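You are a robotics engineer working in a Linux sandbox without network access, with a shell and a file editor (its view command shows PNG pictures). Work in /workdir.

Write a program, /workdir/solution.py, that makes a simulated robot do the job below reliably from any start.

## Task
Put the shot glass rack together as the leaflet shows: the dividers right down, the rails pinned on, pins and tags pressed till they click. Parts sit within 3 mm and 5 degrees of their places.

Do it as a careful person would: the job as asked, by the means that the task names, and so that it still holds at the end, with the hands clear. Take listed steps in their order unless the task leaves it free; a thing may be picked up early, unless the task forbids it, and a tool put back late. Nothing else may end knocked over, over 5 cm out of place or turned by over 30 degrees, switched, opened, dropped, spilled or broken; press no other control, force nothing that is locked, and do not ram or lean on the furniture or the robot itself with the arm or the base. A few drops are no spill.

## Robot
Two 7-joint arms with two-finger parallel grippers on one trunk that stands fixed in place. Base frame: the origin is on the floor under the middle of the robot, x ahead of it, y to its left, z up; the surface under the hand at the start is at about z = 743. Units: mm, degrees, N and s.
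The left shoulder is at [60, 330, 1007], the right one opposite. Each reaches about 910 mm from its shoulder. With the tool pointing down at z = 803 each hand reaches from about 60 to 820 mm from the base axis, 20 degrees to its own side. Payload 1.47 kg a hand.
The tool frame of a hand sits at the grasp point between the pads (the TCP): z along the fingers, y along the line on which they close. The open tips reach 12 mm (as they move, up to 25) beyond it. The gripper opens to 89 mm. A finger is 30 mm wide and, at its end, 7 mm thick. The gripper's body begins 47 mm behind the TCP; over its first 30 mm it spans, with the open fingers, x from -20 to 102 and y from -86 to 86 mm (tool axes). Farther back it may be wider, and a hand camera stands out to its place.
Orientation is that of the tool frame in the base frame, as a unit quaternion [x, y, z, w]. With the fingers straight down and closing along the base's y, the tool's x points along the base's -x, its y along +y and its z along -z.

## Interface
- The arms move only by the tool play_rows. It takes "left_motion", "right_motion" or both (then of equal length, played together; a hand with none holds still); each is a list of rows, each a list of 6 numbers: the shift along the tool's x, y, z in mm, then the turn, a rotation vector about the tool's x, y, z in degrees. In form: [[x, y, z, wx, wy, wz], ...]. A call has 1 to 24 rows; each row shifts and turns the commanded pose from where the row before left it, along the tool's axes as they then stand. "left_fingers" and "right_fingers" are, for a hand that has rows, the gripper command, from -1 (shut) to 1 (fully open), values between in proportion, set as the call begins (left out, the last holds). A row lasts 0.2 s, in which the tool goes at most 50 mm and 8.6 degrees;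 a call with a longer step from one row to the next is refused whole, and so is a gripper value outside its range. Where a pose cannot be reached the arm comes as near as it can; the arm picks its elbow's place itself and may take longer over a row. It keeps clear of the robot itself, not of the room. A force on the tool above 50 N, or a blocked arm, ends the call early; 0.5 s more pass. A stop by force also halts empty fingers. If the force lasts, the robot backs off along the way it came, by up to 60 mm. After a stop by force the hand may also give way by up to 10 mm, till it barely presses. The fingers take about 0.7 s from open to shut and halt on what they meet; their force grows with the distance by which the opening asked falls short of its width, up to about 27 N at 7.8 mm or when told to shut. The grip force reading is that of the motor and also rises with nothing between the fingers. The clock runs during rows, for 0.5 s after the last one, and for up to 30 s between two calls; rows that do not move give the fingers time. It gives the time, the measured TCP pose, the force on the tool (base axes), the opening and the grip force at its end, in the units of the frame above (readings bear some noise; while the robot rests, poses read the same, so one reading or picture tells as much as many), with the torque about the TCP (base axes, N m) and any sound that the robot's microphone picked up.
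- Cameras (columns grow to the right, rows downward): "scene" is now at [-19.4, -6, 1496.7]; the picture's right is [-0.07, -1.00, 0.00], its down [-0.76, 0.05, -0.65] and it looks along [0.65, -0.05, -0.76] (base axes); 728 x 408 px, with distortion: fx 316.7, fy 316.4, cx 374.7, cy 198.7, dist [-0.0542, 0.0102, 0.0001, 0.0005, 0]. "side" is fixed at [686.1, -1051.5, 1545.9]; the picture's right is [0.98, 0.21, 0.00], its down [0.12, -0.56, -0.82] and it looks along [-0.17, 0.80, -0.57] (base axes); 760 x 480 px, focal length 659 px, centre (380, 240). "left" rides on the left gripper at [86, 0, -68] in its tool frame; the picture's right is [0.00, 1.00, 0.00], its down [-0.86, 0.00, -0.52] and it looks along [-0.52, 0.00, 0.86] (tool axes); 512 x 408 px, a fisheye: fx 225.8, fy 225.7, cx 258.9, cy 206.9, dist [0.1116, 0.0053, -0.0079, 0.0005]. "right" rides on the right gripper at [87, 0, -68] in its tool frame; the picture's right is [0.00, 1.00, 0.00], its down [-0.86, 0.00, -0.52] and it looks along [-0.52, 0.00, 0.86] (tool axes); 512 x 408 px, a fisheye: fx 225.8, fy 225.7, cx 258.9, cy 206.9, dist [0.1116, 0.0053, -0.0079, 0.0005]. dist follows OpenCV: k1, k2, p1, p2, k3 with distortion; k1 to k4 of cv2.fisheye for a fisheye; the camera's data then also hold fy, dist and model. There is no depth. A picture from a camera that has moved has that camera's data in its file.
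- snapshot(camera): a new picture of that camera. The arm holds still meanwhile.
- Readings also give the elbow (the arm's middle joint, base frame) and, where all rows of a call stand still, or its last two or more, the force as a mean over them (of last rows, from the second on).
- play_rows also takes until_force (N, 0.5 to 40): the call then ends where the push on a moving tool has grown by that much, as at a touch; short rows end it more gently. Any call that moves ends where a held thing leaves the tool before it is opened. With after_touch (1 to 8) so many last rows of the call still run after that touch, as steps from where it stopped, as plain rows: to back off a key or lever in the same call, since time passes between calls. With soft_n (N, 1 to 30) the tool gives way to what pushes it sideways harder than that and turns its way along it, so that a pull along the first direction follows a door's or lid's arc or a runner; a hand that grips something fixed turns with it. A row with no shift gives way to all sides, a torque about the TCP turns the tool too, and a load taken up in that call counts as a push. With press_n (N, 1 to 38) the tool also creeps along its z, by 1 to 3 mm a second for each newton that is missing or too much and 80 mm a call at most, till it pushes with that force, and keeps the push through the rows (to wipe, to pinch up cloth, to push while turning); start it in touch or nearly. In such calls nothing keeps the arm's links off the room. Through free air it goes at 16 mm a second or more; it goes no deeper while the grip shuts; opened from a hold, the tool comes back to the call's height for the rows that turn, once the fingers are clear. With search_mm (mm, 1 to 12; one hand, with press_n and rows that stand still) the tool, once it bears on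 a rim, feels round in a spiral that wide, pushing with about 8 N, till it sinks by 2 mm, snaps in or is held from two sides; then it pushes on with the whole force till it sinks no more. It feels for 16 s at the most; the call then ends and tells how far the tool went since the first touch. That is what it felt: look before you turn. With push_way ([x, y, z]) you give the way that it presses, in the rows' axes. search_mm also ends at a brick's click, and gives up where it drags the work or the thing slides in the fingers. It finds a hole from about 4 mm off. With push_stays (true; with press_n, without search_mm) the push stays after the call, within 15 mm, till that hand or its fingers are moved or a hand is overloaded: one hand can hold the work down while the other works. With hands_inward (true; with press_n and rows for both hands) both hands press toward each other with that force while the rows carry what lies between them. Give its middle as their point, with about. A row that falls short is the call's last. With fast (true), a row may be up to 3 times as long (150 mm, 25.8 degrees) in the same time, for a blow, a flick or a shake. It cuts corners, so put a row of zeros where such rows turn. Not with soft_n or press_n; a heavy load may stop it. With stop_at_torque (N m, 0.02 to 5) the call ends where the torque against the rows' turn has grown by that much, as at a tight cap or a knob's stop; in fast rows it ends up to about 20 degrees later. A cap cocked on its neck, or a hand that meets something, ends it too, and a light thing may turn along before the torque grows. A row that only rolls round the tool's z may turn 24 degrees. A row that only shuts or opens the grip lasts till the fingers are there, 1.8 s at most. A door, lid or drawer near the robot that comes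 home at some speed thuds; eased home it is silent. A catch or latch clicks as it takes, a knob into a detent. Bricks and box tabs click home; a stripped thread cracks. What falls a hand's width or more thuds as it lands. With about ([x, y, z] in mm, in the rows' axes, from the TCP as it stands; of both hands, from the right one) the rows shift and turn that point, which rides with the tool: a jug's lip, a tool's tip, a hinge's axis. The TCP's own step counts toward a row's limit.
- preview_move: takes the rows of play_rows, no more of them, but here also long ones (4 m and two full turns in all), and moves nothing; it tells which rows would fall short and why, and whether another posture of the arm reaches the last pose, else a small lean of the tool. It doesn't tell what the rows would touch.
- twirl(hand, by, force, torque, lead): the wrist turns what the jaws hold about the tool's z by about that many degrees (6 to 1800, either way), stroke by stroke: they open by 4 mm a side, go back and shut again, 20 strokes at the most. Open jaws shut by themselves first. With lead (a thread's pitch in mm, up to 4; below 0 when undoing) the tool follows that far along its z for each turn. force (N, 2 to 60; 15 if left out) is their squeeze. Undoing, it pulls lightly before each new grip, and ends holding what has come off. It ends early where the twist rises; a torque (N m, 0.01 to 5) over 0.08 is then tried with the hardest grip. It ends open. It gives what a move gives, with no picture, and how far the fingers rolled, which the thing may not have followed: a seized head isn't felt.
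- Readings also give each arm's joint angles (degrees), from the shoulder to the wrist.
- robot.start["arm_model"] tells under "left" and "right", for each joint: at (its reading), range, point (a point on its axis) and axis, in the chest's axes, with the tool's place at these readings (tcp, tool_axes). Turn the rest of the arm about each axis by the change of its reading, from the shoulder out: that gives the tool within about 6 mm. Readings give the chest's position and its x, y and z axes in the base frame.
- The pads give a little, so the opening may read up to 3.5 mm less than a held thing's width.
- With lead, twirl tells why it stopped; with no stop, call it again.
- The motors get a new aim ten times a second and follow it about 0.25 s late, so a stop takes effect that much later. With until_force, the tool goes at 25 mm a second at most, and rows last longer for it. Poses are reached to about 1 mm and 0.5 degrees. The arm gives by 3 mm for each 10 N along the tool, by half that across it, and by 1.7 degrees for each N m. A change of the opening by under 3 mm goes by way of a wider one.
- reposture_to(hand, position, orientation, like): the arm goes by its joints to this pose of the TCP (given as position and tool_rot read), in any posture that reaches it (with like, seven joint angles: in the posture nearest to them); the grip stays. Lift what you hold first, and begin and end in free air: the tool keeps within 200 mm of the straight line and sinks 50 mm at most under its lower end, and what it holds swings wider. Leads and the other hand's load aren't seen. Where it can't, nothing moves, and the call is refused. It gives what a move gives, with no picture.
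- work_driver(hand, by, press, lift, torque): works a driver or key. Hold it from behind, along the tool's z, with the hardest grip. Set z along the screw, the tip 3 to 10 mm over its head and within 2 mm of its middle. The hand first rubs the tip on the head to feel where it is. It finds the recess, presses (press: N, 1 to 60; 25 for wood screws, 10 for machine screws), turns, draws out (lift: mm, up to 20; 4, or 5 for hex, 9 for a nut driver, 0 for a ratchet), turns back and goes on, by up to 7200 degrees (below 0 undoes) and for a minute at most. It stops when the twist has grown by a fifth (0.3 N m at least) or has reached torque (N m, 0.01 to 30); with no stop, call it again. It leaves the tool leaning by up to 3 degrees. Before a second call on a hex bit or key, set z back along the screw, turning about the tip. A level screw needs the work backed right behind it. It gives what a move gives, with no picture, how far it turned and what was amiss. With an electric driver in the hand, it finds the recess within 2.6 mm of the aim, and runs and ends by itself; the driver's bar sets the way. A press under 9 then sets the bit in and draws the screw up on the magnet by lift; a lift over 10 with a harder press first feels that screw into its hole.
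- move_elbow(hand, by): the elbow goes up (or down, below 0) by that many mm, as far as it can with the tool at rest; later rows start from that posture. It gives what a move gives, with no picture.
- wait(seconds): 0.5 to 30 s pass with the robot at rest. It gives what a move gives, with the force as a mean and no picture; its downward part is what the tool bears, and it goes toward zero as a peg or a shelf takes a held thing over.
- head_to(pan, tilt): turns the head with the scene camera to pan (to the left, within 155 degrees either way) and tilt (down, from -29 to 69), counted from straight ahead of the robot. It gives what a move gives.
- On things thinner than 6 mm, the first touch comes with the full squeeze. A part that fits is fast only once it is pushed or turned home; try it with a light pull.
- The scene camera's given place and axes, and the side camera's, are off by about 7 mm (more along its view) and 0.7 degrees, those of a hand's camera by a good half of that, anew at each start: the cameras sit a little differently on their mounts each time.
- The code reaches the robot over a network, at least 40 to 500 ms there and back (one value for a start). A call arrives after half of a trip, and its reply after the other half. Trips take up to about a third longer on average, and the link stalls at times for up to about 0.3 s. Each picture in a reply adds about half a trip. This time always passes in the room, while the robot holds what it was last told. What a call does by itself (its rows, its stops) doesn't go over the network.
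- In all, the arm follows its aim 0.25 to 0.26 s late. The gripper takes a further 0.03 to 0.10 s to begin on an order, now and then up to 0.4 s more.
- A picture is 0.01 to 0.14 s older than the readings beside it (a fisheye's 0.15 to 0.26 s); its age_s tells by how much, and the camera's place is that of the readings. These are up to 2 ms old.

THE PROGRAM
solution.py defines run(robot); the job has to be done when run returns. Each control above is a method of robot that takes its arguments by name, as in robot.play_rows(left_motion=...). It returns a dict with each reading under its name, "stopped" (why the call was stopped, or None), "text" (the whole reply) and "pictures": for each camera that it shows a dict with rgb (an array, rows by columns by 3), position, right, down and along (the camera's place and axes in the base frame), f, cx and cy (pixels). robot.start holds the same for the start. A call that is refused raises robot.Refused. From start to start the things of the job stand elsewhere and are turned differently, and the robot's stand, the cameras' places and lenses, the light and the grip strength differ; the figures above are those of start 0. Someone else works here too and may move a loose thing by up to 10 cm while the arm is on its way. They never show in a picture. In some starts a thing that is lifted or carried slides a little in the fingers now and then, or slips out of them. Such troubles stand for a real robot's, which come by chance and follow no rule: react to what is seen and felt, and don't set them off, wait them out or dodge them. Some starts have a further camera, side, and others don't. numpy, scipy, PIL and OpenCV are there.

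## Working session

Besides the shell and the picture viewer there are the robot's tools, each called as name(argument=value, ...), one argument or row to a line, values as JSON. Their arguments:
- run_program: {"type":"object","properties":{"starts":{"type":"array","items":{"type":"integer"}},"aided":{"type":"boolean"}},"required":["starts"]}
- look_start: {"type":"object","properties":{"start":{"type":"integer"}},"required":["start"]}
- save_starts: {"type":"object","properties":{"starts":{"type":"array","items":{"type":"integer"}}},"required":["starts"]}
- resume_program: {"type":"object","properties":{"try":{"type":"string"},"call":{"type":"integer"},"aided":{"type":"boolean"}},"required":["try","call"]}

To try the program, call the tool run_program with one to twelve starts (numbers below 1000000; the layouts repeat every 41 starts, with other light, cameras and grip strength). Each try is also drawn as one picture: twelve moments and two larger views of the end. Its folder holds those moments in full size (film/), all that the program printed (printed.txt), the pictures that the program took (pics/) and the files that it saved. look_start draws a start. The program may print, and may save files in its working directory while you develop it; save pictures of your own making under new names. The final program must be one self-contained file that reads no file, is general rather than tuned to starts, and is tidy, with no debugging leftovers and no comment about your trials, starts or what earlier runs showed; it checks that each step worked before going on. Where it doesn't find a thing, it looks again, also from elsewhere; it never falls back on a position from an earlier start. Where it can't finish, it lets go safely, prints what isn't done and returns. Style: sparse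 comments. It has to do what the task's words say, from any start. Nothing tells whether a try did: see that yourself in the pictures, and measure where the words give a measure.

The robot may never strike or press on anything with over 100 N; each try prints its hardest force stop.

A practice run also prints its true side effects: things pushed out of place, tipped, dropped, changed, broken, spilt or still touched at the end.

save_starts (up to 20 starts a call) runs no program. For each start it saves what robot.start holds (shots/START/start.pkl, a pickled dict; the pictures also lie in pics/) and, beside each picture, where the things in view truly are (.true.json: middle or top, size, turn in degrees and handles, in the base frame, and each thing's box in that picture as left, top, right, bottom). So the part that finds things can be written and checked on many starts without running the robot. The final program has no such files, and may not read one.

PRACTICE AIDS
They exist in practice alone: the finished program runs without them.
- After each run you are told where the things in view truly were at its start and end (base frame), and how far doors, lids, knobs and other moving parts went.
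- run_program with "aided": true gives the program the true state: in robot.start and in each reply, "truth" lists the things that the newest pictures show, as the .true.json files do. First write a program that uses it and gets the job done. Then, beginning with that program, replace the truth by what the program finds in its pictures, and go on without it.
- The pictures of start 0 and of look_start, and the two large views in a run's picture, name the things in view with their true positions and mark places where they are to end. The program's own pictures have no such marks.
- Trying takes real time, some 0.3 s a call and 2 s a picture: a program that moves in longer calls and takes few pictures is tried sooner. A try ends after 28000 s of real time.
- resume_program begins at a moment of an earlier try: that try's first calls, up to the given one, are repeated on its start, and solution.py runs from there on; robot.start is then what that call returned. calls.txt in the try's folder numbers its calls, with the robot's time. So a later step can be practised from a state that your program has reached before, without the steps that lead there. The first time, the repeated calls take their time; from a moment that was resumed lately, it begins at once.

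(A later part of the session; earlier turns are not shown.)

```bash
cd /workdir && cat src/a_geometry.py src/b_parts.py
```

```text
"""Puts the shot glass rack together.

The rack is stood on the bench in front of the mat, where both arms reach it. Parts are found by
fitting their outlines to the hand cameras' pictures; parts that lie flat go from hand to hand so
that each is put in from straight above.
"""
import collections
import contextlib
import copy
import functools
import itertools

import cv2
import numpy as np
from scipy.spatial.transform import Rotation

X, Y, Z = np.eye(3)
HANDS = ("left", "right")
OTHER = {"left": "right", "right": "left"}
SIDE = {"left": 1.0, "right": -1.0}
MAT_Z, BENCH_Z = 743.0, 740.0


class Setback(Exception):
    """A step did not work; it may be tried again."""


class NoWay(Setback):
    """A hand cannot get to where it is wanted."""


class RackMoved(Setback):
    """The rack is no longer where it was seen."""


class Unfinished(Exception):
    """The job cannot be completed."""


def vec(*values):
    return np.array(values, float)


def unit(v):
    return v / (np.linalg.norm(v, axis=-1, keepdims=True) + 1e-12)


def turn(axis, degrees):
    return Rotation.from_rotvec(np.radians(degrees) * np.asarray(axis, float)).as_matrix()


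def turn_vector(R):
    return np.degrees(Rotation.from_matrix(R).as_rotvec())


def turn_between(a, b):
    axis = np.cross(a, b)
    if np.linalg.norm(axis) < 1e-9:
        axis = np.cross(a, X if abs(a[0]) < 0.9 else Y)
    return turn(unit(axis), angle(a, b))


def angle(a, b):
    return np.degrees(np.arccos(np.clip(unit(a) @ unit(b), -1, 1)))


def heading(v):
    return np.degrees(np.arctan2(v[1], v[0]))


def wrap(degrees):
    return (degrees + 180) % 360 - 180


def level(degrees):
    return vec(np.cos(np.radians(degrees)), np.sin(np.radians(degrees)), 0)


def at_height(p, z):
    return vec(p[0], p[1], z)


def down(yaw=0.0, pitch=0.0, roll=0.0):
    """Tool axes. At yaw 0 the camera is on the robot's side; pitch swings the fingers away from it."""
    return turn(Z, yaw) @ turn(Y, -pitch) @ turn(X, roll) @ np.diag([-1.0, 1.0, -1.0])


class Pose:
    def __init__(self, p=(0, 0, 0), R=np.eye(3)):
        self.p, self.R = np.array(p, float), np.array(R, float)

    def __call__(self, points):
        return np.asarray(points, float) @ self.R.T + self.p

    def __matmul__(self, other):
        return Pose(self(other.p), self.R @ other.R)

    def local(self, points):
        return (np.asarray(points, float) - self.p) @ self.R

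    def inverse(self):
        return Pose(-self.p @ self.R, self.R.T)

    def shifted(self, by):
        return Pose(self.p + by, self.R)

    def nudged(self, step):
        """Shift (mm) and turn (degrees) in the pose's own axes."""
        return self @ Pose(step[:3], Rotation.from_rotvec(np.radians(step[3:])).as_matrix())

    def offset_to(self, other):
        return np.r_[self.local(other.p), turn_vector(self.R.T @ other.R)]

    @property
    def yaw(self):
        return heading(self.R[:, 0])


def flat(p, yaw=0.0):
    return Pose(p, turn(Z, yaw))


class Box:
    def __init__(self, pose, half):
        self.pose, self.half = pose, np.array(half, float)

    @staticmethod
    def span(x, y, z):
        limits = np.sort(np.array([x, y, z], float))
        return Box(Pose(limits.mean(1)), (limits[:, 1] - limits[:, 0]) / 2)

    def moved(self, pose):
        return Box(pose @ self.pose, self.half)

    def corners(self):
        return self.pose(np.array(list(itertools.product((-1, 1), repeat=3))) * self.half)

    def skin(self, spacing):
        axes = [np.linspace(-h, h, int(np.ceil(2 * h / spacing)) + 1) for h in self.half]
        points = np.stack(np.meshgrid(*axes), -1).reshape(-1, 3)
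        return self.pose(points[(np.abs(points) > self.half - 1e-6).any(1)])

    def distance(self, points):
        d = np.abs(self.pose.local(points)) - self.half
        return np.linalg.norm(np.maximum(d, 0), axis=-1) + np.minimum(d.max(-1), 0)

    def hides(self, eye, points, margin=0.0):
        start, rays = self.pose.local(eye), (points - eye) @ self.pose.R
        rays = np.where(np.abs(rays) < 1e-9, 1e-9, rays)
        a, b = (-self.half - margin - start) / rays, (self.half + margin - start) / rays
        enter, leave = np.minimum(a, b).max(-1), np.maximum(a, b).min(-1)
        short = 1 - (2.0 + 2 * margin) / np.linalg.norm(rays, axis=-1)
        return (enter < leave) & (leave > 0) & (enter < short)


def tip_reach(gap):
    """How far the finger tips stand out beyond the TCP at this opening."""
    return float(np.interp(gap, [0, 9, 18, 31, 44, 67, 89], [24.6, 25.1, 25.1, 24.8, 23.8, 19.6, 12.2]))


def finger_boxes(gap):
    g, tip = gap / 2, tip_reach(gap)
    boxes = []
    for s in (-1, 1):
        boxes += [Box.span((-15, 15), (s * g, s * (g + 7.2)), (tip - 16, tip)),
                  Box.span((-15, 15), (s * g, s * (g + 11)), (tip - 40, tip - 16)),
                  Box.span((-17, 17), (s * g, s * (g + 22)), (tip - 62, tip - 40)),
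                  Box.span((-17, 17), (s * g, s * max(g + 42, 62)), (-75, tip - 56))]
    return boxes


HAND_BODY = [Box.span((-24, 45), (-58, 58), (-150, -47)), Box.span((45, 112), (-24, 24), (-110, -47)),
             Box.span((-48, 48), (-48, 48), (-300, -110))]
JAW_SHADOW = Box.span((-15, 15), (-7, 7), (-15, 25))
CAMERA_AT, CAMERA_WAY = vec(86, 0, -68), unit(vec(-0.52, 0, 0.86))


def skin_of(boxes, spacing):
    return np.concatenate([box.skin(spacing) for box in boxes])


def clearance(points, boxes):
    low, high = points.reshape(-1, 3).min(0), points.reshape(-1, 3).max(0)
    near = [box for box in boxes if box.distance((low + high) / 2) < np.linalg.norm(high - low) / 2 + 60]
    return min([60.0] + [float(box.distance(points).min()) for box in near])


def line_marks(a, b, outward, spacing, face=Z):
    """Points along an edge of a bright face: place, way along, way off the face, and the face's normal."""
    a, b = np.array(a, float), np.array(b, float)
    n = max(1, int(round(np.linalg.norm(b - a) / spacing)))
    return np.array([[a + (b - a) * (i + 0.5) / n, unit(b - a), outward, face] for i in range(n)], float)


def strip_marks(a, b, width, spacing):
    a, b = np.array(a, float), np.array(b, float)
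    across = np.cross(unit(b - a), Z)
    return np.concatenate([line_marks(a + s * across * width / 2, b + s * across * width / 2, s * across, spacing)
                           for s in (-1, 1)])


def hole_marks(centre, radius, face=Z, count=14):
    return np.array([[centre + radius * level(a), level(a + 90), -level(a), face]
                     for a in np.arange(count) * 360 / count], float)


def rings(*profile, step=15):
    return np.array([r * level(a) + z * Z for r, z in profile for a in range(0, 360, step)])


def slab(corners, thickness):
    return np.array([(x, s * thickness / 2, z) for x, z in corners for s in (-1, 1)], float)


class Shape:
    """A kind of thing, z up as it is to end.

    boxes serve for clearance and hiding, hulls (convex pieces) for its outline, marks for its other edges.
    clues are (mask, points, weight) for the search; rests are the turns it may lie in, the usual ones first.
    """

    def __init__(self, name, colour, boxes, clues, rests, yaws, spread, hulls=(), marks=(), spacing=6.0):
        self.name, self.colour, self.boxes, self.clues = name, colour, boxes, clues
        self.rests, self.yaws, self.spread, self.hulls, self.spacing = rests, yaws, spread, hulls, spacing
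        self.marks = np.concatenate(marks) if len(marks) else np.zeros((0, 4, 3))
        self.corners = np.concatenate(hulls or [box.corners() for box in boxes])


def filled(colour, boxes, spacing, core=None):
    """Clues that a thing is of this colour and that the air round it is not."""
    if core is None:
        core = skin_of([Box(box.pose, np.maximum(box.half - 1.5, 0)) for box in boxes], spacing)
    around = skin_of([Box(box.pose, box.half + 5) for box in boxes], spacing)
    return [(colour, core, 1.0), (colour, around[np.min([box.distance(around) for box in boxes], axis=0) > 4.5], -0.8)]


class Thing:
    def __init__(self, shape, pose, quality=1.0):
        self.shape, self.pose, self.quality = shape, pose, quality

    def moved(self, pose):
        return Thing(self.shape, pose @ self.pose, self.quality)

    def boxes(self):
        return [box.moved(self.pose) for box in self.shape.boxes]


def boxes_of(things):
    return [box for thing in things for box in thing.boxes()]


RACK_L, RACK_W, RACK_H, WALL, FLOOR, GRID = 124.0, 94.0, 60.0, 4.0, 5.0, 15.0
POST_X, POST_Y = 115.0, 85.0
MAT_X, MAT_Y = 154.0, 344.5
PLATE_H, RAIL_H, PIN_H, TAG_H = 27.0, 6.0, 18.5, 12.5


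def border(x, y, z, spacing):
    ends = [(-x, -y, z), (x, -y, z), (x, y, z), (-x, y, z)]
    return np.concatenate([line_marks(a, b, np.cross(Z, unit(np.subtract(b, a))), spacing)
                           for a, b in zip(ends, ends[1:] + ends[:1])])


def mat_shape():
    """The mat with the fittings that stand on it and the leaflet behind it."""
    leaflet = Box(Pose((268, 0, 128), turn(Y, 36)), (4, 212, 166))
    boxes = [Box.span((-128, 58), (-299.5, -269.5), (0, 26)), leaflet, Box.span((205, 360), (-150, 150), (-3, 45)),
             Box.span((-MAT_X, MAT_X), (-MAT_Y, MAT_Y), (-3, 0))]
    boxes += [Box.span((85, 125), (y - 2, y + 2), (0, 18)) for y in (-274.5, -316.5)]
    boxes += [Box.span((x - 5, x + 5), (161, 334), (0, 17)) for x in (-50, 50)]
    clues = [("dark", border(MAT_X - 5 * s, MAT_Y - 5 * s, 0, 15)[:, 0], s) for s in (1, -1)]
    block = [strip_marks((-124, -284.5, 26), (54, -284.5, 26), 30, 6), strip_marks((-35, -296, 26), (-35, -273, 26), 186, 2)]
    return Shape("mat", "grey", boxes, clues, [[np.eye(3)]], np.arange(-6, 6.1, 0.5), (5, 5, 0.1, 0.02, 0.02, 1),
                 marks=[border(MAT_X, MAT_Y, 0, 12)] + block)


def rack_shape(with_floor):
    marks, boxes = [], []
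    for s in (-1, 1):
        x, y = s * (RACK_L - WALL / 2), s * (RACK_W - WALL / 2)
        marks += [strip_marks((-104, y, RACK_H), (104, y, RACK_H), WALL, 6),
                  strip_marks((x, -74, RACK_H), (x, 74, RACK_H), WALL, 5)]
        marks += [hole_marks(vec(s * POST_X, t * POST_Y, RACK_H), 4.5) for t in (-1, 1)]
        boxes += [Box.span((-RACK_L, RACK_L), (y - 2, y + 2), (0, RACK_H)),
                  Box.span((x - 2, x + 2), (-RACK_W, RACK_W), (0, RACK_H))]
        boxes += [Box(Pose((s * POST_X, t * POST_Y, RACK_H / 2)), (7, 7, RACK_H / 2)) for t in (-1, 1)]
    boxes.append(Box.span((-RACK_L, RACK_L), (-RACK_W, RACK_W), (0, FLOOR)))
    if with_floor:
        marks += [strip_marks((i * GRID, -5 * GRID, FLOOR), (i * GRID, 5 * GRID, FLOOR), 3.6, GRID) for i in range(-6, 7)]
        marks += [strip_marks((-7 * GRID, i * GRID, FLOOR), (7 * GRID, i * GRID, FLOOR), 3.6, GRID) for i in range(-4, 5)]
    clues = [("rim", border(RACK_L - inset, RACK_W - inset, RACK_H, 9)[:, 0], weight) for inset, weight in ((2, 1), (7, -0.8))]
    return Shape("rack", "grey", boxes, clues, [[np.eye(3)]], np.arange(0, 180, 1.5), (5, 5, 1.5, 0.5, 0.5, 3), marks=marks)


def divider_shape(name, colour, half, slots, slots_up):
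    h, s = PLATE_H, 1 if slots_up else -1

    def piece(left, right, z):
        low, high = sorted((0, z))
        corners = [(left, low), (left, high), (right, low), (right, high)]
        return slab([(x - 4 * np.sign(x) * (abs(x) == half and level_z == -h), level_z) for x, level_z in corners], 3)

    cuts = [-half] + [x + side for x in slots for side in (-2, 2)] + [half]
    teeth = list(zip(cuts[::2], cuts[1::2]))
    hulls = [piece(-half, half, -s * h)] + [piece(a, b, s * h) for a, b in teeth]
    marks = [strip_marks((a + 4, 0, h), (b - 4, 0, h), 3, 6) for a, b in (teeth if slots_up else [(-half, half)])]
    boxes = [Box(Pose(), (half, 1.5, h))]
    clues = filled(colour, boxes, 14) + [("ridge", line_marks((-half, 0, h), (half, 0, h), Y, 6)[:, 0], 0.5)]
    rests = [[np.eye(3)], [turn(X, 90)], [turn(X, tilt) for tilt in (15, 30, 45, 60)]]
    return Shape(name, colour, boxes, clues, rests, np.arange(0, 360, 1.5), (5, 4, 3, 4, 2, 2), hulls, marks)


def rail_shape():
    body = Box(Pose(), (RACK_L, 9.5, RAIL_H))
    marks = [hole_marks(vec(s * POST_X, 0, t * RAIL_H), 4.5, t * Z) for s in (-1, 1) for t in (-1, 1)]
    return Shape("rail", "green", [body], filled("green", [body], 12), [[np.eye(3)], [turn(X, 90)]],
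                 np.arange(0, 180, 1.5), (5, 4, 3, 0.7, 2, 2), [body.corners()], marks, 5)


def pin_shape():
    boxes = [Box.span((-8, 8), (-8, 8), (6.5, PIN_H)), Box.span((-3.6, 3.6), (-3.6, 3.6), (-PIN_H, 6.5))]
    hulls = [rings((9, 6.5), (9, PIN_H - 2), (7, PIN_H)), rings((4, 6.5), (4, 5 - PIN_H), (1.5, -PIN_H))]
    core = np.concatenate([rings((7, 8), (7, 16), step=45), rings(*[(2, z) for z in range(-16, 6, 4)], step=90)])
    return Shape("pin", "red", boxes, filled("red", boxes, 5, core), [[turn(X, tilt) for tilt in (0, 30, 60, 77, 90, 180)]],
                 np.arange(0, 360, 12), (4, 4, 4, 12, 12, 0.1), hulls, spacing=2)


def tag_shape():
    cap = Box.span((-15, 15), (-5, 5), (2.5, TAG_H))
    legs = [Box.span((-15, 15), (2.2 * s, 5 * s), (-TAG_H, 2.5)) for s in (-1, 1)]
    boxes = [Box(Pose(), (15, 5, TAG_H))]
    return Shape("tag", "yellow", boxes, filled("yellow", boxes, 5), [[np.eye(3), turn(X, 90), turn(Y, 90)]],
                 np.arange(0, 180, 9), (4, 4, 4, 8, 8, 8), [box.corners() for box in [cap] + legs], spacing=2)


MAT, RACK, RACK_WITH_FLOOR = mat_shape(), rack_shape(False), rack_shape(True)
LONG = divider_shape("long divider", "cream", 119.5, (-60, 0, 60), True)
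SHORT = divider_shape("short divider", "blue", 89.5, (-30, 30), False)
RAIL, PIN, TAG = rail_shape(), pin_shape(), tag_shape()
BENCH = Box.span((150, 1200), (-1200, 1200), (600, BENCH_Z))
```

```bash
cd /workdir && cat src/c_vision.py src/d_search.py
```

```text
def sample(image, uv):
    points = np.asarray(uv, np.float32).reshape(-1, 2)
    rows = -(-len(points) // 1024)
    grid = np.zeros((max(rows, 1) * 1024, 2), np.float32)
    grid[:len(points)] = points
    values = cv2.remap(image, grid.reshape(-1, 1024, 2), None, cv2.INTER_LINEAR)
    return values.reshape(-1)[:len(points)].reshape(np.shape(uv)[:-1])


class Camera:
    """What is learnt of a hand's camera: how it sits on its mount, and its colour cast."""

    def __init__(self, picture):
        self.mount = Pose()
        pixels = np.asarray(picture["rgb"], np.float32)[30:240, 60:-60].reshape(-1, 3)
        pixels = pixels[pixels.max(1) < 245]
        pixels = pixels[pixels.mean(1) >= np.median(pixels.mean(1))]
        self.cast = np.median(pixels / pixels.mean(1, keepdims=True), axis=0)


def blur(image, sigma):
    return cv2.GaussianBlur(image.astype(np.float32), (0, 0), sigma)


class View:
    """One picture of a hand's camera; grippers are the boxes of the hands as they stood."""

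    def __init__(self, picture, camera, grippers):
        self.camera, self.grippers = camera, grippers
        axes = np.array([picture["right"], picture["down"], picture["along"]], float).T
        self.given = Pose(picture["position"], Rotation.from_matrix(axes).as_matrix())
        self.focal = vec(picture["f"], picture.get("fy", picture["f"]))
        self.centre = vec(picture["cx"], picture["cy"])
        self.dist = np.array(picture["dist"], float)
        self.rgb = np.asarray(picture["rgb"])
        self.images = {}

    @property
    def pose(self):
        return self.given @ self.camera.mount

    def project(self, points):
        local, k = self.pose.local(points), self.dist
        r = np.hypot(local[..., 0], local[..., 1]) + 1e-9
        t = np.minimum(np.arctan2(r, local[..., 2]), 1.5)
        bent = t * (1 + t * t * (k[0] + t * t * (k[1] + t * t * (k[2] + t * t * k[3]))))
        return local[..., :2] * (bent / r)[..., None] * self.focal + self.centre

    def sees(self, points, boxes=()):
        eye, uv = self.pose.p, self.project(points)
        seen = (np.linalg.norm(uv - self.centre, axis=-1) < 262) & (uv > 4).all(-1)
        seen &= (uv < vec(self.rgb.shape[1] - 5, self.rgb.shape[0] - 55)).all(-1)
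        for hiding, margin in ((self.grippers, 1.5), (boxes, -0.3)):
            for box in hiding:
                if seen.any():
                    seen[seen] = ~box.hides(eye, points[seen], margin)
        return seen

    def channel(self, colour):
        """Brightness, or how far the colour stands out from grey."""
        if colour not in self.images:
            r, g, b = np.moveaxis(self.rgb / self.camera.cast, 2, 0)
            image = {"grey": lambda: 60 * np.log((r + g + b) / 3 + 25),
                     "light": lambda: np.maximum(np.maximum(r, g), b) + 15,
                     "cream": lambda: np.clip(3 * (np.minimum(r, g) - b), -15, 50),
                     "red": lambda: np.maximum(r - np.maximum(g, b) - np.maximum(g - b, 0), 0),
                     "yellow": lambda: np.maximum(np.minimum(r, g) - b - 0.5 * np.maximum(r - 1.4 * g, 0), 0),
                     "green": lambda: np.maximum(g - np.maximum(r, b), 0),
                     "blue": lambda: np.maximum(b - np.maximum(r, g), 0)}[colour]()
            self.images[colour] = blur(image, 0.9 if colour == "cream" else 0.6)
        return self.images[colour]

    def mask(self, colour):
        """From 0 to 1, where the picture looks like a thing of that colour."""
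        if (colour, "mask") not in self.images:
            grey, light = self.channel("grey"), self.channel("light")
            if colour == "dark":
                mask = (blur(grey, 9) - grey) / 6
            elif colour == "ridge":
                mask = (cv2.morphologyEx(grey, cv2.MORPH_TOPHAT, np.ones((7, 7))) - 2) / 6
            elif colour == "rim":
                mask = np.minimum(self.mask("ridge"), 1 - self.mask("cream"))
            elif colour == "mesh":
                mask = blur(self.mask("rim"), 5) / 0.4 - 2 * blur(self.mask("cream"), 5)
            elif colour == "cream":
                mask = np.minimum((self.channel(colour) / light - 0.04) / 0.06, (0.2 - self.channel("yellow") / light) / 0.05)
                mask = np.minimum(mask, (0.1 - self.channel("green") / light) / 0.03)
            else:
                mask = (self.channel(colour) / light - (0.16 if colour in ("green", "blue") else 0.2)) / 0.12
            self.images[colour, "mask"] = np.clip(mask, 0, 1).astype(np.float32)
        return self.images[colour, "mask"]


def outline(shape, eye):
    """Points, ways along and ways outward of the shape's outline as seen from eye (own axes)."""
    ahead = unit(-eye)
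    across = unit(np.cross(ahead, Z if abs(ahead[2]) < 0.9 else X))
    axes = np.array([across, np.cross(ahead, across), ahead]).T

    def flatten(points):
        c = (points - eye) @ axes
        return c[:, :2] / np.maximum(c[:, 2:], 1.0) * np.linalg.norm(eye)

    loops = [hull[cv2.convexHull(flatten(hull).astype(np.float32), returnPoints=False)[:, 0]] for hull in shape.hulls]
    found = [np.zeros((0, 3, 3))]
    for loop in loops:
        sides = np.roll(loop, -1, 0) - loop
        rays = unit(loop + sides / 2 - eye)
        ends = np.cumsum(np.linalg.norm(np.cross(sides, rays), axis=1))
        at = np.arange(shape.spacing / 2, ends[-1], shape.spacing)
        i = np.searchsorted(ends, at)
        starts = np.r_[0, ends[:-1]]
        points = loop[i] + sides[i] * ((at - starts[i]) / (ends[i] - starts[i]))[:, None]
        outward = unit(np.cross(sides[i], points - eye))
        outward *= np.sign(np.sum(outward * (points - loop.mean(0)), axis=1))[:, None]
        keep = np.ones(len(points), bool)
        for other in loops:
            if other is not loop:
                a, q = flatten(other), flatten(points + outward)
                d = np.roll(a, -1, 0) - a
                turns = d[:, 0] * (q[:, None, 1] - a[:, 1]) - d[:, 1] * (q[:, None, 0] - a[:, 0])
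                keep &= ~((turns > 0).all(1) | (turns < 0).all(1))
        found.append(np.stack([points, unit(sides[i]), outward], 1)[keep])
    return np.concatenate(found)


def edge_points(view, thing, boxes):
    """For each kind of edge that the view should show: channel, points, pixels, normals and sure polarity."""
    shape, pose = thing.shape, thing.pose
    eye = pose.local(view.pose.p)
    facing = np.sum(unit(eye - shape.marks[:, 0]) * shape.marks[:, 3], axis=1) > 0.25
    kinds = [("grey", shape.marks[facing, :3], list(boxes) + thing.boxes())]
    if shape.hulls:
        kinds.append((shape.colour, outline(shape, eye), boxes))
    for colour, edges, hiding in kinds:
        edges = edges[view.sees(pose(edges[:, 0]), hiding)] if len(edges) else edges
        if len(edges):
            uv = view.project(pose(edges[:, 0]))
            normals = unit(view.project(pose(edges[:, 0] + 0.2 * edges[:, 1])) - uv)[:, ::-1] * vec(1, -1)
            outward = view.project(pose(edges[:, 0] + 0.2 * edges[:, 2])) - uv
            normals *= np.where(np.sum(normals * outward, axis=1) < 0, -1, 1)[:, None]
            # Beyond an edge whose side is turned away, the ground may be brighter or darker.
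            sure = (colour != "grey") | (np.sum(edges[:, 2] * (eye - edges[:, 0]), axis=1) > 0)
            yield colour, edges[:, 0], uv, normals, sure


def match_edges(view, thing, reach, boxes=()):
    """Seeks each edge across its way. Gives points, normals, pixels found and weights."""
    found = [(np.zeros((0, 3)), np.zeros((0, 2)), np.zeros((0, 2)), np.zeros(0))]
    offsets = np.arange(-reach - 1, reach + 1.01, 0.5)
    for colour, points, uv, normals, sure in edge_points(view, thing, boxes):
        line = uv[:, None] + offsets[:, None] * normals[:, None]
        along = normals[:, None, ::-1] * vec(1, -1)
        profile = sum(sample(view.channel(colour), line + k * along) for k in (-1, 0, 1)) / 3
        fall = profile[:, :-2] - profile[:, 2:]
        if reach <= 2:
            fall[~sure] = np.abs(fall[~sure])
        middle = fall[:, 1:-1]
        peaks = np.where((middle >= fall[:, :-2]) & (middle > fall[:, 2:]), np.maximum(middle, 0), 0)
        best = np.argmax(np.sqrt(peaks) * np.exp(-0.5 * (offsets[2:-2] / (0.8 * reach)) ** 2), axis=1)
        rows = np.arange(len(uv))
        a, b, c = (fall[rows, best + k] for k in range(3))
        shift = offsets[best + 2] + 0.5 * np.clip(0.5 * (a - c) / np.minimum(a - 2 * b + c, -1e-6), -0.5, 0.5)
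        weights = np.clip(peaks[rows, best] / (1.5 if colour == "grey" else 2.5) - 1, 0, 1)
        found.append((points, normals, uv + shift[:, None] * normals, weights))
    return tuple(np.concatenate(part) for part in zip(*found))


def misses(view, pose, match):
    return np.sum((view.project(pose(match[0])) - match[2]) * match[1], axis=1)


def solve(residuals, weights, prior, spread, scale):
    """A few robust Gauss-Newton steps from zero; prior is where the parameters' prior lies."""
    x = np.zeros(len(spread))
    base = residuals(x)
    J = np.stack([(residuals(step) - base) / 0.02 for step in np.eye(len(x)) * 0.02], 1)
    for _ in range(5):
        w = weights / (1 + ((base + J @ x) / scale) ** 2) ** 2 / (2 * scale) ** 2
        x = np.linalg.solve(J.T @ (J * w[:, None]) + np.diag(spread ** -2.0), prior / spread ** 2 - J.T @ (w * base))
    return x


def fit(views, thing, boxes=(), spread=None, frame=None, reaches=(5, 3, 2, 2)):
    """Fits a thing to the views. spread: how far it may be from its guess, in mm and degrees, in this frame."""
    spread = vec(*(spread or thing.shape.spread))
    guess = frame = frame or thing.pose
    own = guess.inverse() @ thing.pose
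    for reach in reaches:
        matches = [match_edges(view, Thing(thing.shape, frame @ own), reach, boxes) for view in views]
        weights = np.concatenate([np.zeros(0)] + [match[3] for match in matches])
        if weights.sum() < 12:
            return Thing(thing.shape, frame @ own, 0.0)

        def residuals(step):
            moved = frame.nudged(step) @ own
            return np.concatenate([misses(view, moved, match) for view, match in zip(views, matches)])

        step = solve(residuals, weights, frame.offset_to(guess), spread, 0.5 * reach)
        error = residuals(step)
        frame = frame.nudged(step)
    return Thing(thing.shape, frame @ own, float(np.mean(weights * np.exp(-0.5 * (error / 0.9) ** 2))))


CELL = 2.5
FAINT, CLEAR, SURE = 0.4, 0.6, 0.78


def evidence(views, colour, low, high, boxes):
    """On a grid in space, the share of the views that show the colour there."""
    count = np.ceil((high - low) / CELL).astype(int) + 1
    rows, columns = np.indices(count[:2]).astype(np.float32) / 4
    axes = [low[i] + 4 * CELL * np.arange(count[i] // 4 + 2) for i in (0, 1)]
    plane = np.stack(np.meshgrid(*axes, [0.0], indexing="ij"), -1)[:, :, 0]

    def spread_out(coarse):
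        return cv2.remap(coarse.astype(np.float32), columns, rows, cv2.INTER_LINEAR)

    shown, seen = np.zeros((2, count[2], *count[:2]), np.float32)
    for view in views:
        for k in range(count[2]):
            points = plane + (low[2] + k * CELL) * Z
            if k % 4 == 0:
                nearness = np.minimum(250 / np.linalg.norm(points - view.pose.p, axis=-1), 1) ** 2
                middle = points + min(1.5, count[2] - 1) * CELL * Z
                visible = view.sees(middle, boxes)
                if colour == "cream":
                    for box in boxes:
                        if box.half.max() > 200:
                            visible &= ~box.hides(view.pose.p, 4 * middle - 3 * view.pose.p, 8)
                weight = spread_out(visible * nearness)
            shown[k] += weight * cv2.remap(view.mask(colour), spread_out(view.project(points)), None, cv2.INTER_LINEAR)
            seen[k] += weight
    return (shown / (seen + 0.03)) ** 2


def stances(shape, rests, floors):
    """Each way that the shape may rest: which rest, its turn and the height of its origin."""
    for index, rest in enumerate(rests):
        depth = -(shape.corners @ rest.T)[:, 2].min() if shape.hulls else 0
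        yaws = shape.yaws
        if abs(rest[2, 2]) > 0.99:
            yaws = yaws[:1] if shape is PIN else yaws[yaws < 180]
        yield from ((index, turn(Z, yaw) @ rest, floor + depth) for floor in floors for yaw in yaws)


def guesses(views, shape, ways, centre, half, boxes):
    """Score, rest, place and turn of the poses that match the shape's clues, best first."""
    core = shape.clues[0][1]
    heights = np.array([(core @ R.T)[:, 2] + z for _, R, z in ways])
    margin = int(max(np.linalg.norm(points, axis=1).max() for _, points, _ in shape.clues) / CELL) + 2
    reach = vec(*half, 0) + margin * CELL
    low, high = at_height(centre - reach, heights.min()), at_height(centre + reach, heights.max())
    grids = {mask: evidence(views, mask, low, high, boxes) for mask in {clue[0] for clue in shape.clues}}
    grid = grids[shape.clues[0][0]]
    rows, columns = np.array(grid.shape[1:]) - 2 * margin
    strides, found = np.array([grid.shape[2], 1, grid[0].size]), []
    for rest, R, z in ways:
        def cells_of(points):
            cells = np.round((points @ R.T + (z - low[2]) * Z) / CELL).astype(int) + (margin, margin, 0)
            return cells[(cells[:, 2] >= 0) & (cells[:, 2] < len(grid))]

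        inner = cells_of(core)
        rough = sum(grid[k, i:i + rows, j:j + columns] for i, j, k in inner[::len(inner) // 9]).ravel()
        places = np.flatnonzero(rough > 2.0)
        starts, scores = (places // columns * strides[0] + places % columns)[:, None], np.zeros(rows * columns, np.float32)
        for mask, points, weight in shape.clues:
            cells = cells_of(points)
            cells = cells[(cells[:, 2] >= inner[:, 2].min() - 1) & (cells[:, 2] <= inner[:, 2].max() + 1)]
            cells = cells[::1 + len(cells) // 60]
            scores[places] += weight * grids[mask].ravel()[starts + cells @ strides].sum(1) / max(len(cells), 1)
        scores = scores.reshape(rows, columns)
        peaks = np.argwhere((scores > 0.15) & (scores == cv2.dilate(scores, np.ones((7, 7)))))
        for i, j in sorted(peaks, key=lambda peak: -scores[tuple(peak)])[:12]:
            found.append((float(scores[i, j]), rest, at_height(low + CELL * vec(i + margin, j + margin, 0), z), R))
    return sorted(found, key=lambda guess: -guess[0])


def best_views(views, point, boxes=(), count=4):
    around = point + 12 * np.r_[np.eye(3), -np.eye(3)[:2]]
    worth = [view.sees(around, boxes).mean() / np.linalg.norm(view.pose.p - point) for view in views]
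    return [views[i] for i in np.argsort(worth)[::-1][:count] if worth[i] > 0]


def unlike(shape, left, count):
    """The best of the guesses round the first one that differ from each other."""
    ends = np.eye(3)[2 if shape is PIN else 0] * np.abs(shape.corners).max() * vec(-1, 1)[:, None]
    chosen = []
    for score, rest, p, R in left:
        if len(chosen) == count or score < 0.5 * left[0][0]:
            break
        same = [other for other in chosen if other[0] == rest]
        if np.linalg.norm(p - left[0][2]) < (20 if shape.hulls else 200) and len(same) < (2 if shape.hulls else count) \
                and all(np.abs(Pose(p, R)(ends) - pose(ends)).max() > 5 for _, pose in same):
            chosen.append((rest, Pose(p, R)))
    return [pose for _, pose in chosen]


def judged(views, thing, boxes):
    """Lowers a fit's quality where some view does not show the thing's colour all over it."""
    if not thing.shape.hulls:
        return thing
    points, shown, count = thing.pose(thing.shape.clues[0][1]), 0.0, 0
    for view in views:
        seen = view.sees(points, boxes)
        if seen.any():
            mask = view.mask(thing.shape.colour)
            if thing.shape in (LONG, SHORT):
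                mask = np.maximum(view.mask("cream"), view.mask("blue"))
            shown += seen.sum() * sample(cv2.dilate(mask, np.ones((3, 3))), view.project(points[seen])).mean() ** 2
            count += seen.sum()
    if thing.shape is PIN:
        beyond, head = thing.pose([(0, 0, -3 - PIN_H)]), Box(thing.boxes()[0].pose, (12, 12, 9))
        shown *= 1 - 0.4 * max(sample(view.mask("red"), view.project(beyond))[0] * view.sees(beyond, [*boxes, head])[0]
                               for view in views)
    return Thing(thing.shape, thing.pose, float(np.sqrt(thing.quality) * shown / max(count, 8)))


def with_shaft(views, thing, boxes):
    """Any red knob passes for a pin seen end on, so the shaft must show, unless the pin stands in or by a holder."""
    shaft = thing.pose(np.outer(np.arange(-15, -4, 2), Z))
    if thing.shape is not PIN:
        return thing
    if thing.pose.R[2, 2] > 0.87 and clearance(shaft, boxes) < 6:
        return Thing(PIN, Pose(thing.pose(12 * Z) - 12 * Z), thing.quality)
    hiding = list(boxes) + [Box(thing.boxes()[0].pose, (11, 11, 8))]
    seen = np.concatenate([sample(view.mask("red"), view.project(shaft))[view.sees(shaft, hiding)] for view in views])
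    return Thing(PIN, thing.pose, thing.quality * min(1, 0.4 + seen.sum() / (len(seen) + 3)))


def right_way_round(views, thing, boxes):
    """A tag's outline is the same either way up; the seam under its cap tells them apart."""
    if thing.shape is not TAG:
        return thing
    heights, darker = np.arange(1.0, 4.1, 0.5), 0.0
    for view, side in itertools.product(views, (-1, 1)):
        points = thing.pose([[[[x, 5 * side, s * z] for x in range(-10, 11, 2)] for z in heights] for s in (1, -1)])
        facing = unit(thing.pose.local(view.pose.p))[1] * side
        if facing > 0.3 and view.sees(points, boxes).mean() > 0.9:
            upper, lower = np.log(sample(view.channel("light"), view.project(points))).mean(2)
            darker += np.ptp(upper) - np.ptp(lower)
    upright = thing.pose.R[2, 2]
    if darker + 0.06 * upright > 0:
        return thing
    return Thing(TAG, thing.pose @ Pose(R=turn(X, 180)), thing.quality)


def likeness(views, shape, poses, boxes):
    """How well the views show the shape's clues at each of the poses."""
    scores = np.zeros(len(poses))
    for mask, points, weight in shape.clues:
        placed = np.array([pose(points[::1 + len(points) // 60]) for pose in poses])
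        for view in views:
            seen = view.sees(placed, boxes)
            scores += weight * (sample(view.mask(mask), view.project(placed)) * seen).sum(1) / (seen.sum(1) + 3)
    return scores


def refit(views, thing, boxes, spread, frame, enough=0.68):
    """Fits a thing that may have shifted farther than its edges can be followed."""
    best = judged(views, fit(views, thing, boxes, spread, frame), boxes)
    own, random = frame.inverse() @ thing.pose, np.random.default_rng(0)

    def worth(found):
        return found.quality - 0.025 * np.linalg.norm(frame.offset_to(found.pose @ own.inverse()) / spread)

    for scale in (1.5, 4):
        if best.quality > enough:
            break
        steps = np.zeros((1, 6))
        for shrink in (1, 0.5, 0.25, 0.12):
            steps = np.r_[steps, steps[random.integers(len(steps), size=150)]
                          + random.normal(size=(150, 6)) * spread * scale * shrink]
            scores = likeness(views, thing.shape, [frame.nudged(step) @ own for step in steps], boxes)
            steps = steps[np.argsort(-scores)[:4]]
        for step in steps:
            found = fit(views, Thing(thing.shape, frame.nudged(step) @ own), boxes, spread, frame.nudged(step))
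            best = max(best, judged(views, found, boxes), key=worth)
    return best


def apart(thing, others):
    inside = thing.pose(thing.shape.clues[0][1])
    return all(np.mean(np.min([box.distance(inside) for box in other.boxes()], axis=0) < 3) < 0.25 for other in others)


def search(views, shape, centre, half, boxes=(), floors=(MAT_Z,), count=1, known=()):
    """Up to count things of this shape within half of centre that are not known yet, the clearest first."""
    things = []
    for rests in shape.rests:
        left = guesses(views, shape, list(stances(shape, rests, floors)), centre, half, boxes)
        for _ in range(count + 6):
            places = np.array([guess[2] for guess in left]).reshape(-1, 3)
            free = np.ones(len(left), bool)
            for box in boxes_of(list(known) + [thing for thing in things if thing.quality > CLEAR]):
                free &= box.distance(places) > 7
            left, places = [guess for guess, keep in zip(left, free) if keep], places[free]
            if not left:
                break
            near = best_views(views, places[0], boxes) if shape.hulls else views
            hiding = list(boxes) + boxes_of([thing for thing in things if thing.quality > CLEAR])
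            for pose in unlike(shape, left, 6 if shape.hulls else 16) if near else ():
                thing = judged(near, fit(near, Thing(shape, pose), hiding), hiding)
                if not shape.hulls or thing.pose(shape.corners)[:, 2].min() > BENCH_Z - 3.5:
                    things.append(right_way_round(near, with_shaft(near, thing, hiding), hiding))
            left = [guess for guess, away in zip(left, np.linalg.norm(places - places[0], axis=1))
                    if away > (10 if guess[0] > 0.8 * left[0][0] else 28)]
            ranked, things = sorted(things, key=lambda thing: -thing.quality), []
            for thing in ranked:
                if apart(thing, things + list(known)):
                    things.append(thing)
            if not shape.hulls or (len(things) >= count and things[count - 1].quality > SURE):
                return things[:count]
        if len(things) >= count and things[count - 1].quality > CLEAR:
            break
    return things[:count]


def meshes(views, centre, half):
    """Where the views show most of the rack's mesh."""
    low, high = at_height(centre - vec(*half, 0) - 80, MAT_Z + 10), at_height(centre + vec(*half, 0) + 80, MAT_Z + 10)
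    density = cv2.blur(evidence(views, "mesh", low, high, ())[0], (65, 65), borderType=cv2.BORDER_CONSTANT)
    return low + CELL * vec(*np.unravel_index(np.argmax(blur(density, 6)), density.shape), 0)


def rack_in(view, rough):
    """The rack as one view shows it, while that camera's mount is still uncertain."""
    ways = [(0, turn(Z, rough.yaw + by), MAT_Z + lift) for by in (-1.5, 0, 1.5) for lift in (-4, 0, 4)]
    left = guesses([view], RACK, ways, rough.p, (16, 16), ())
    tries = [fit([view], Thing(RACK_WITH_FLOOR, pose), spread=(5, 5, 5, 1, 1, 2), reaches=(5, 4, 3, 3))
             for pose in [rough] + (unlike(RACK, left, 3) if left else [])]
    return max(tries, key=lambda thing: thing.quality)


def calibrate(views, rack):
    """Fits the cameras' mounts and the pose of the rack, which stands on the mat."""
    views = [view for view in views if view.sees(rack(RACK_WITH_FLOOR.marks[:, 0])).mean() > 0.6]
    kept = [(view, match_edges(view, thing, 2.5)) for view in views for thing in [rack_in(view, rack)] if thing.quality > 0.55]
    cameras = list({view.camera: None for view in views})
    if len(cameras) < 2 or any(sum(view.camera is camera for view, _ in kept) < 3 for camera in cameras):
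        raise Setback("the rack is not clear enough to check the cameras on")
    weights = np.concatenate([match[3] for _, match in kept])
    spread = np.r_[20, 20, 0.1, 0.05, 0.05, 5, np.tile([5, 5, 5, 1, 1, 1], 2)]
    for scale in (8, 4, 2, 1, 0.6):
        before = [camera.mount for camera in cameras]

        def residuals(step):
            for camera, mount, nudge in zip(cameras, before, step[6:].reshape(-1, 6)):
                camera.mount = mount.nudged(nudge)
            return np.concatenate([misses(view, rack.nudged(step[:6]), match) for view, match in kept])

        resting = flat(at_height(rack.p, MAT_Z), rack.yaw)
        prior = np.concatenate([rack.offset_to(resting)] + [mount.offset_to(Pose()) for mount in before])
        step = solve(residuals, weights, prior, spread, scale)
        residuals(step)
        rack = rack.nudged(step[:6])
    if max(np.median(np.abs(misses(view, rack, match))) for view, match in kept) > 0.9:
        raise Setback("the views of the rack do not agree")
    return rack
```

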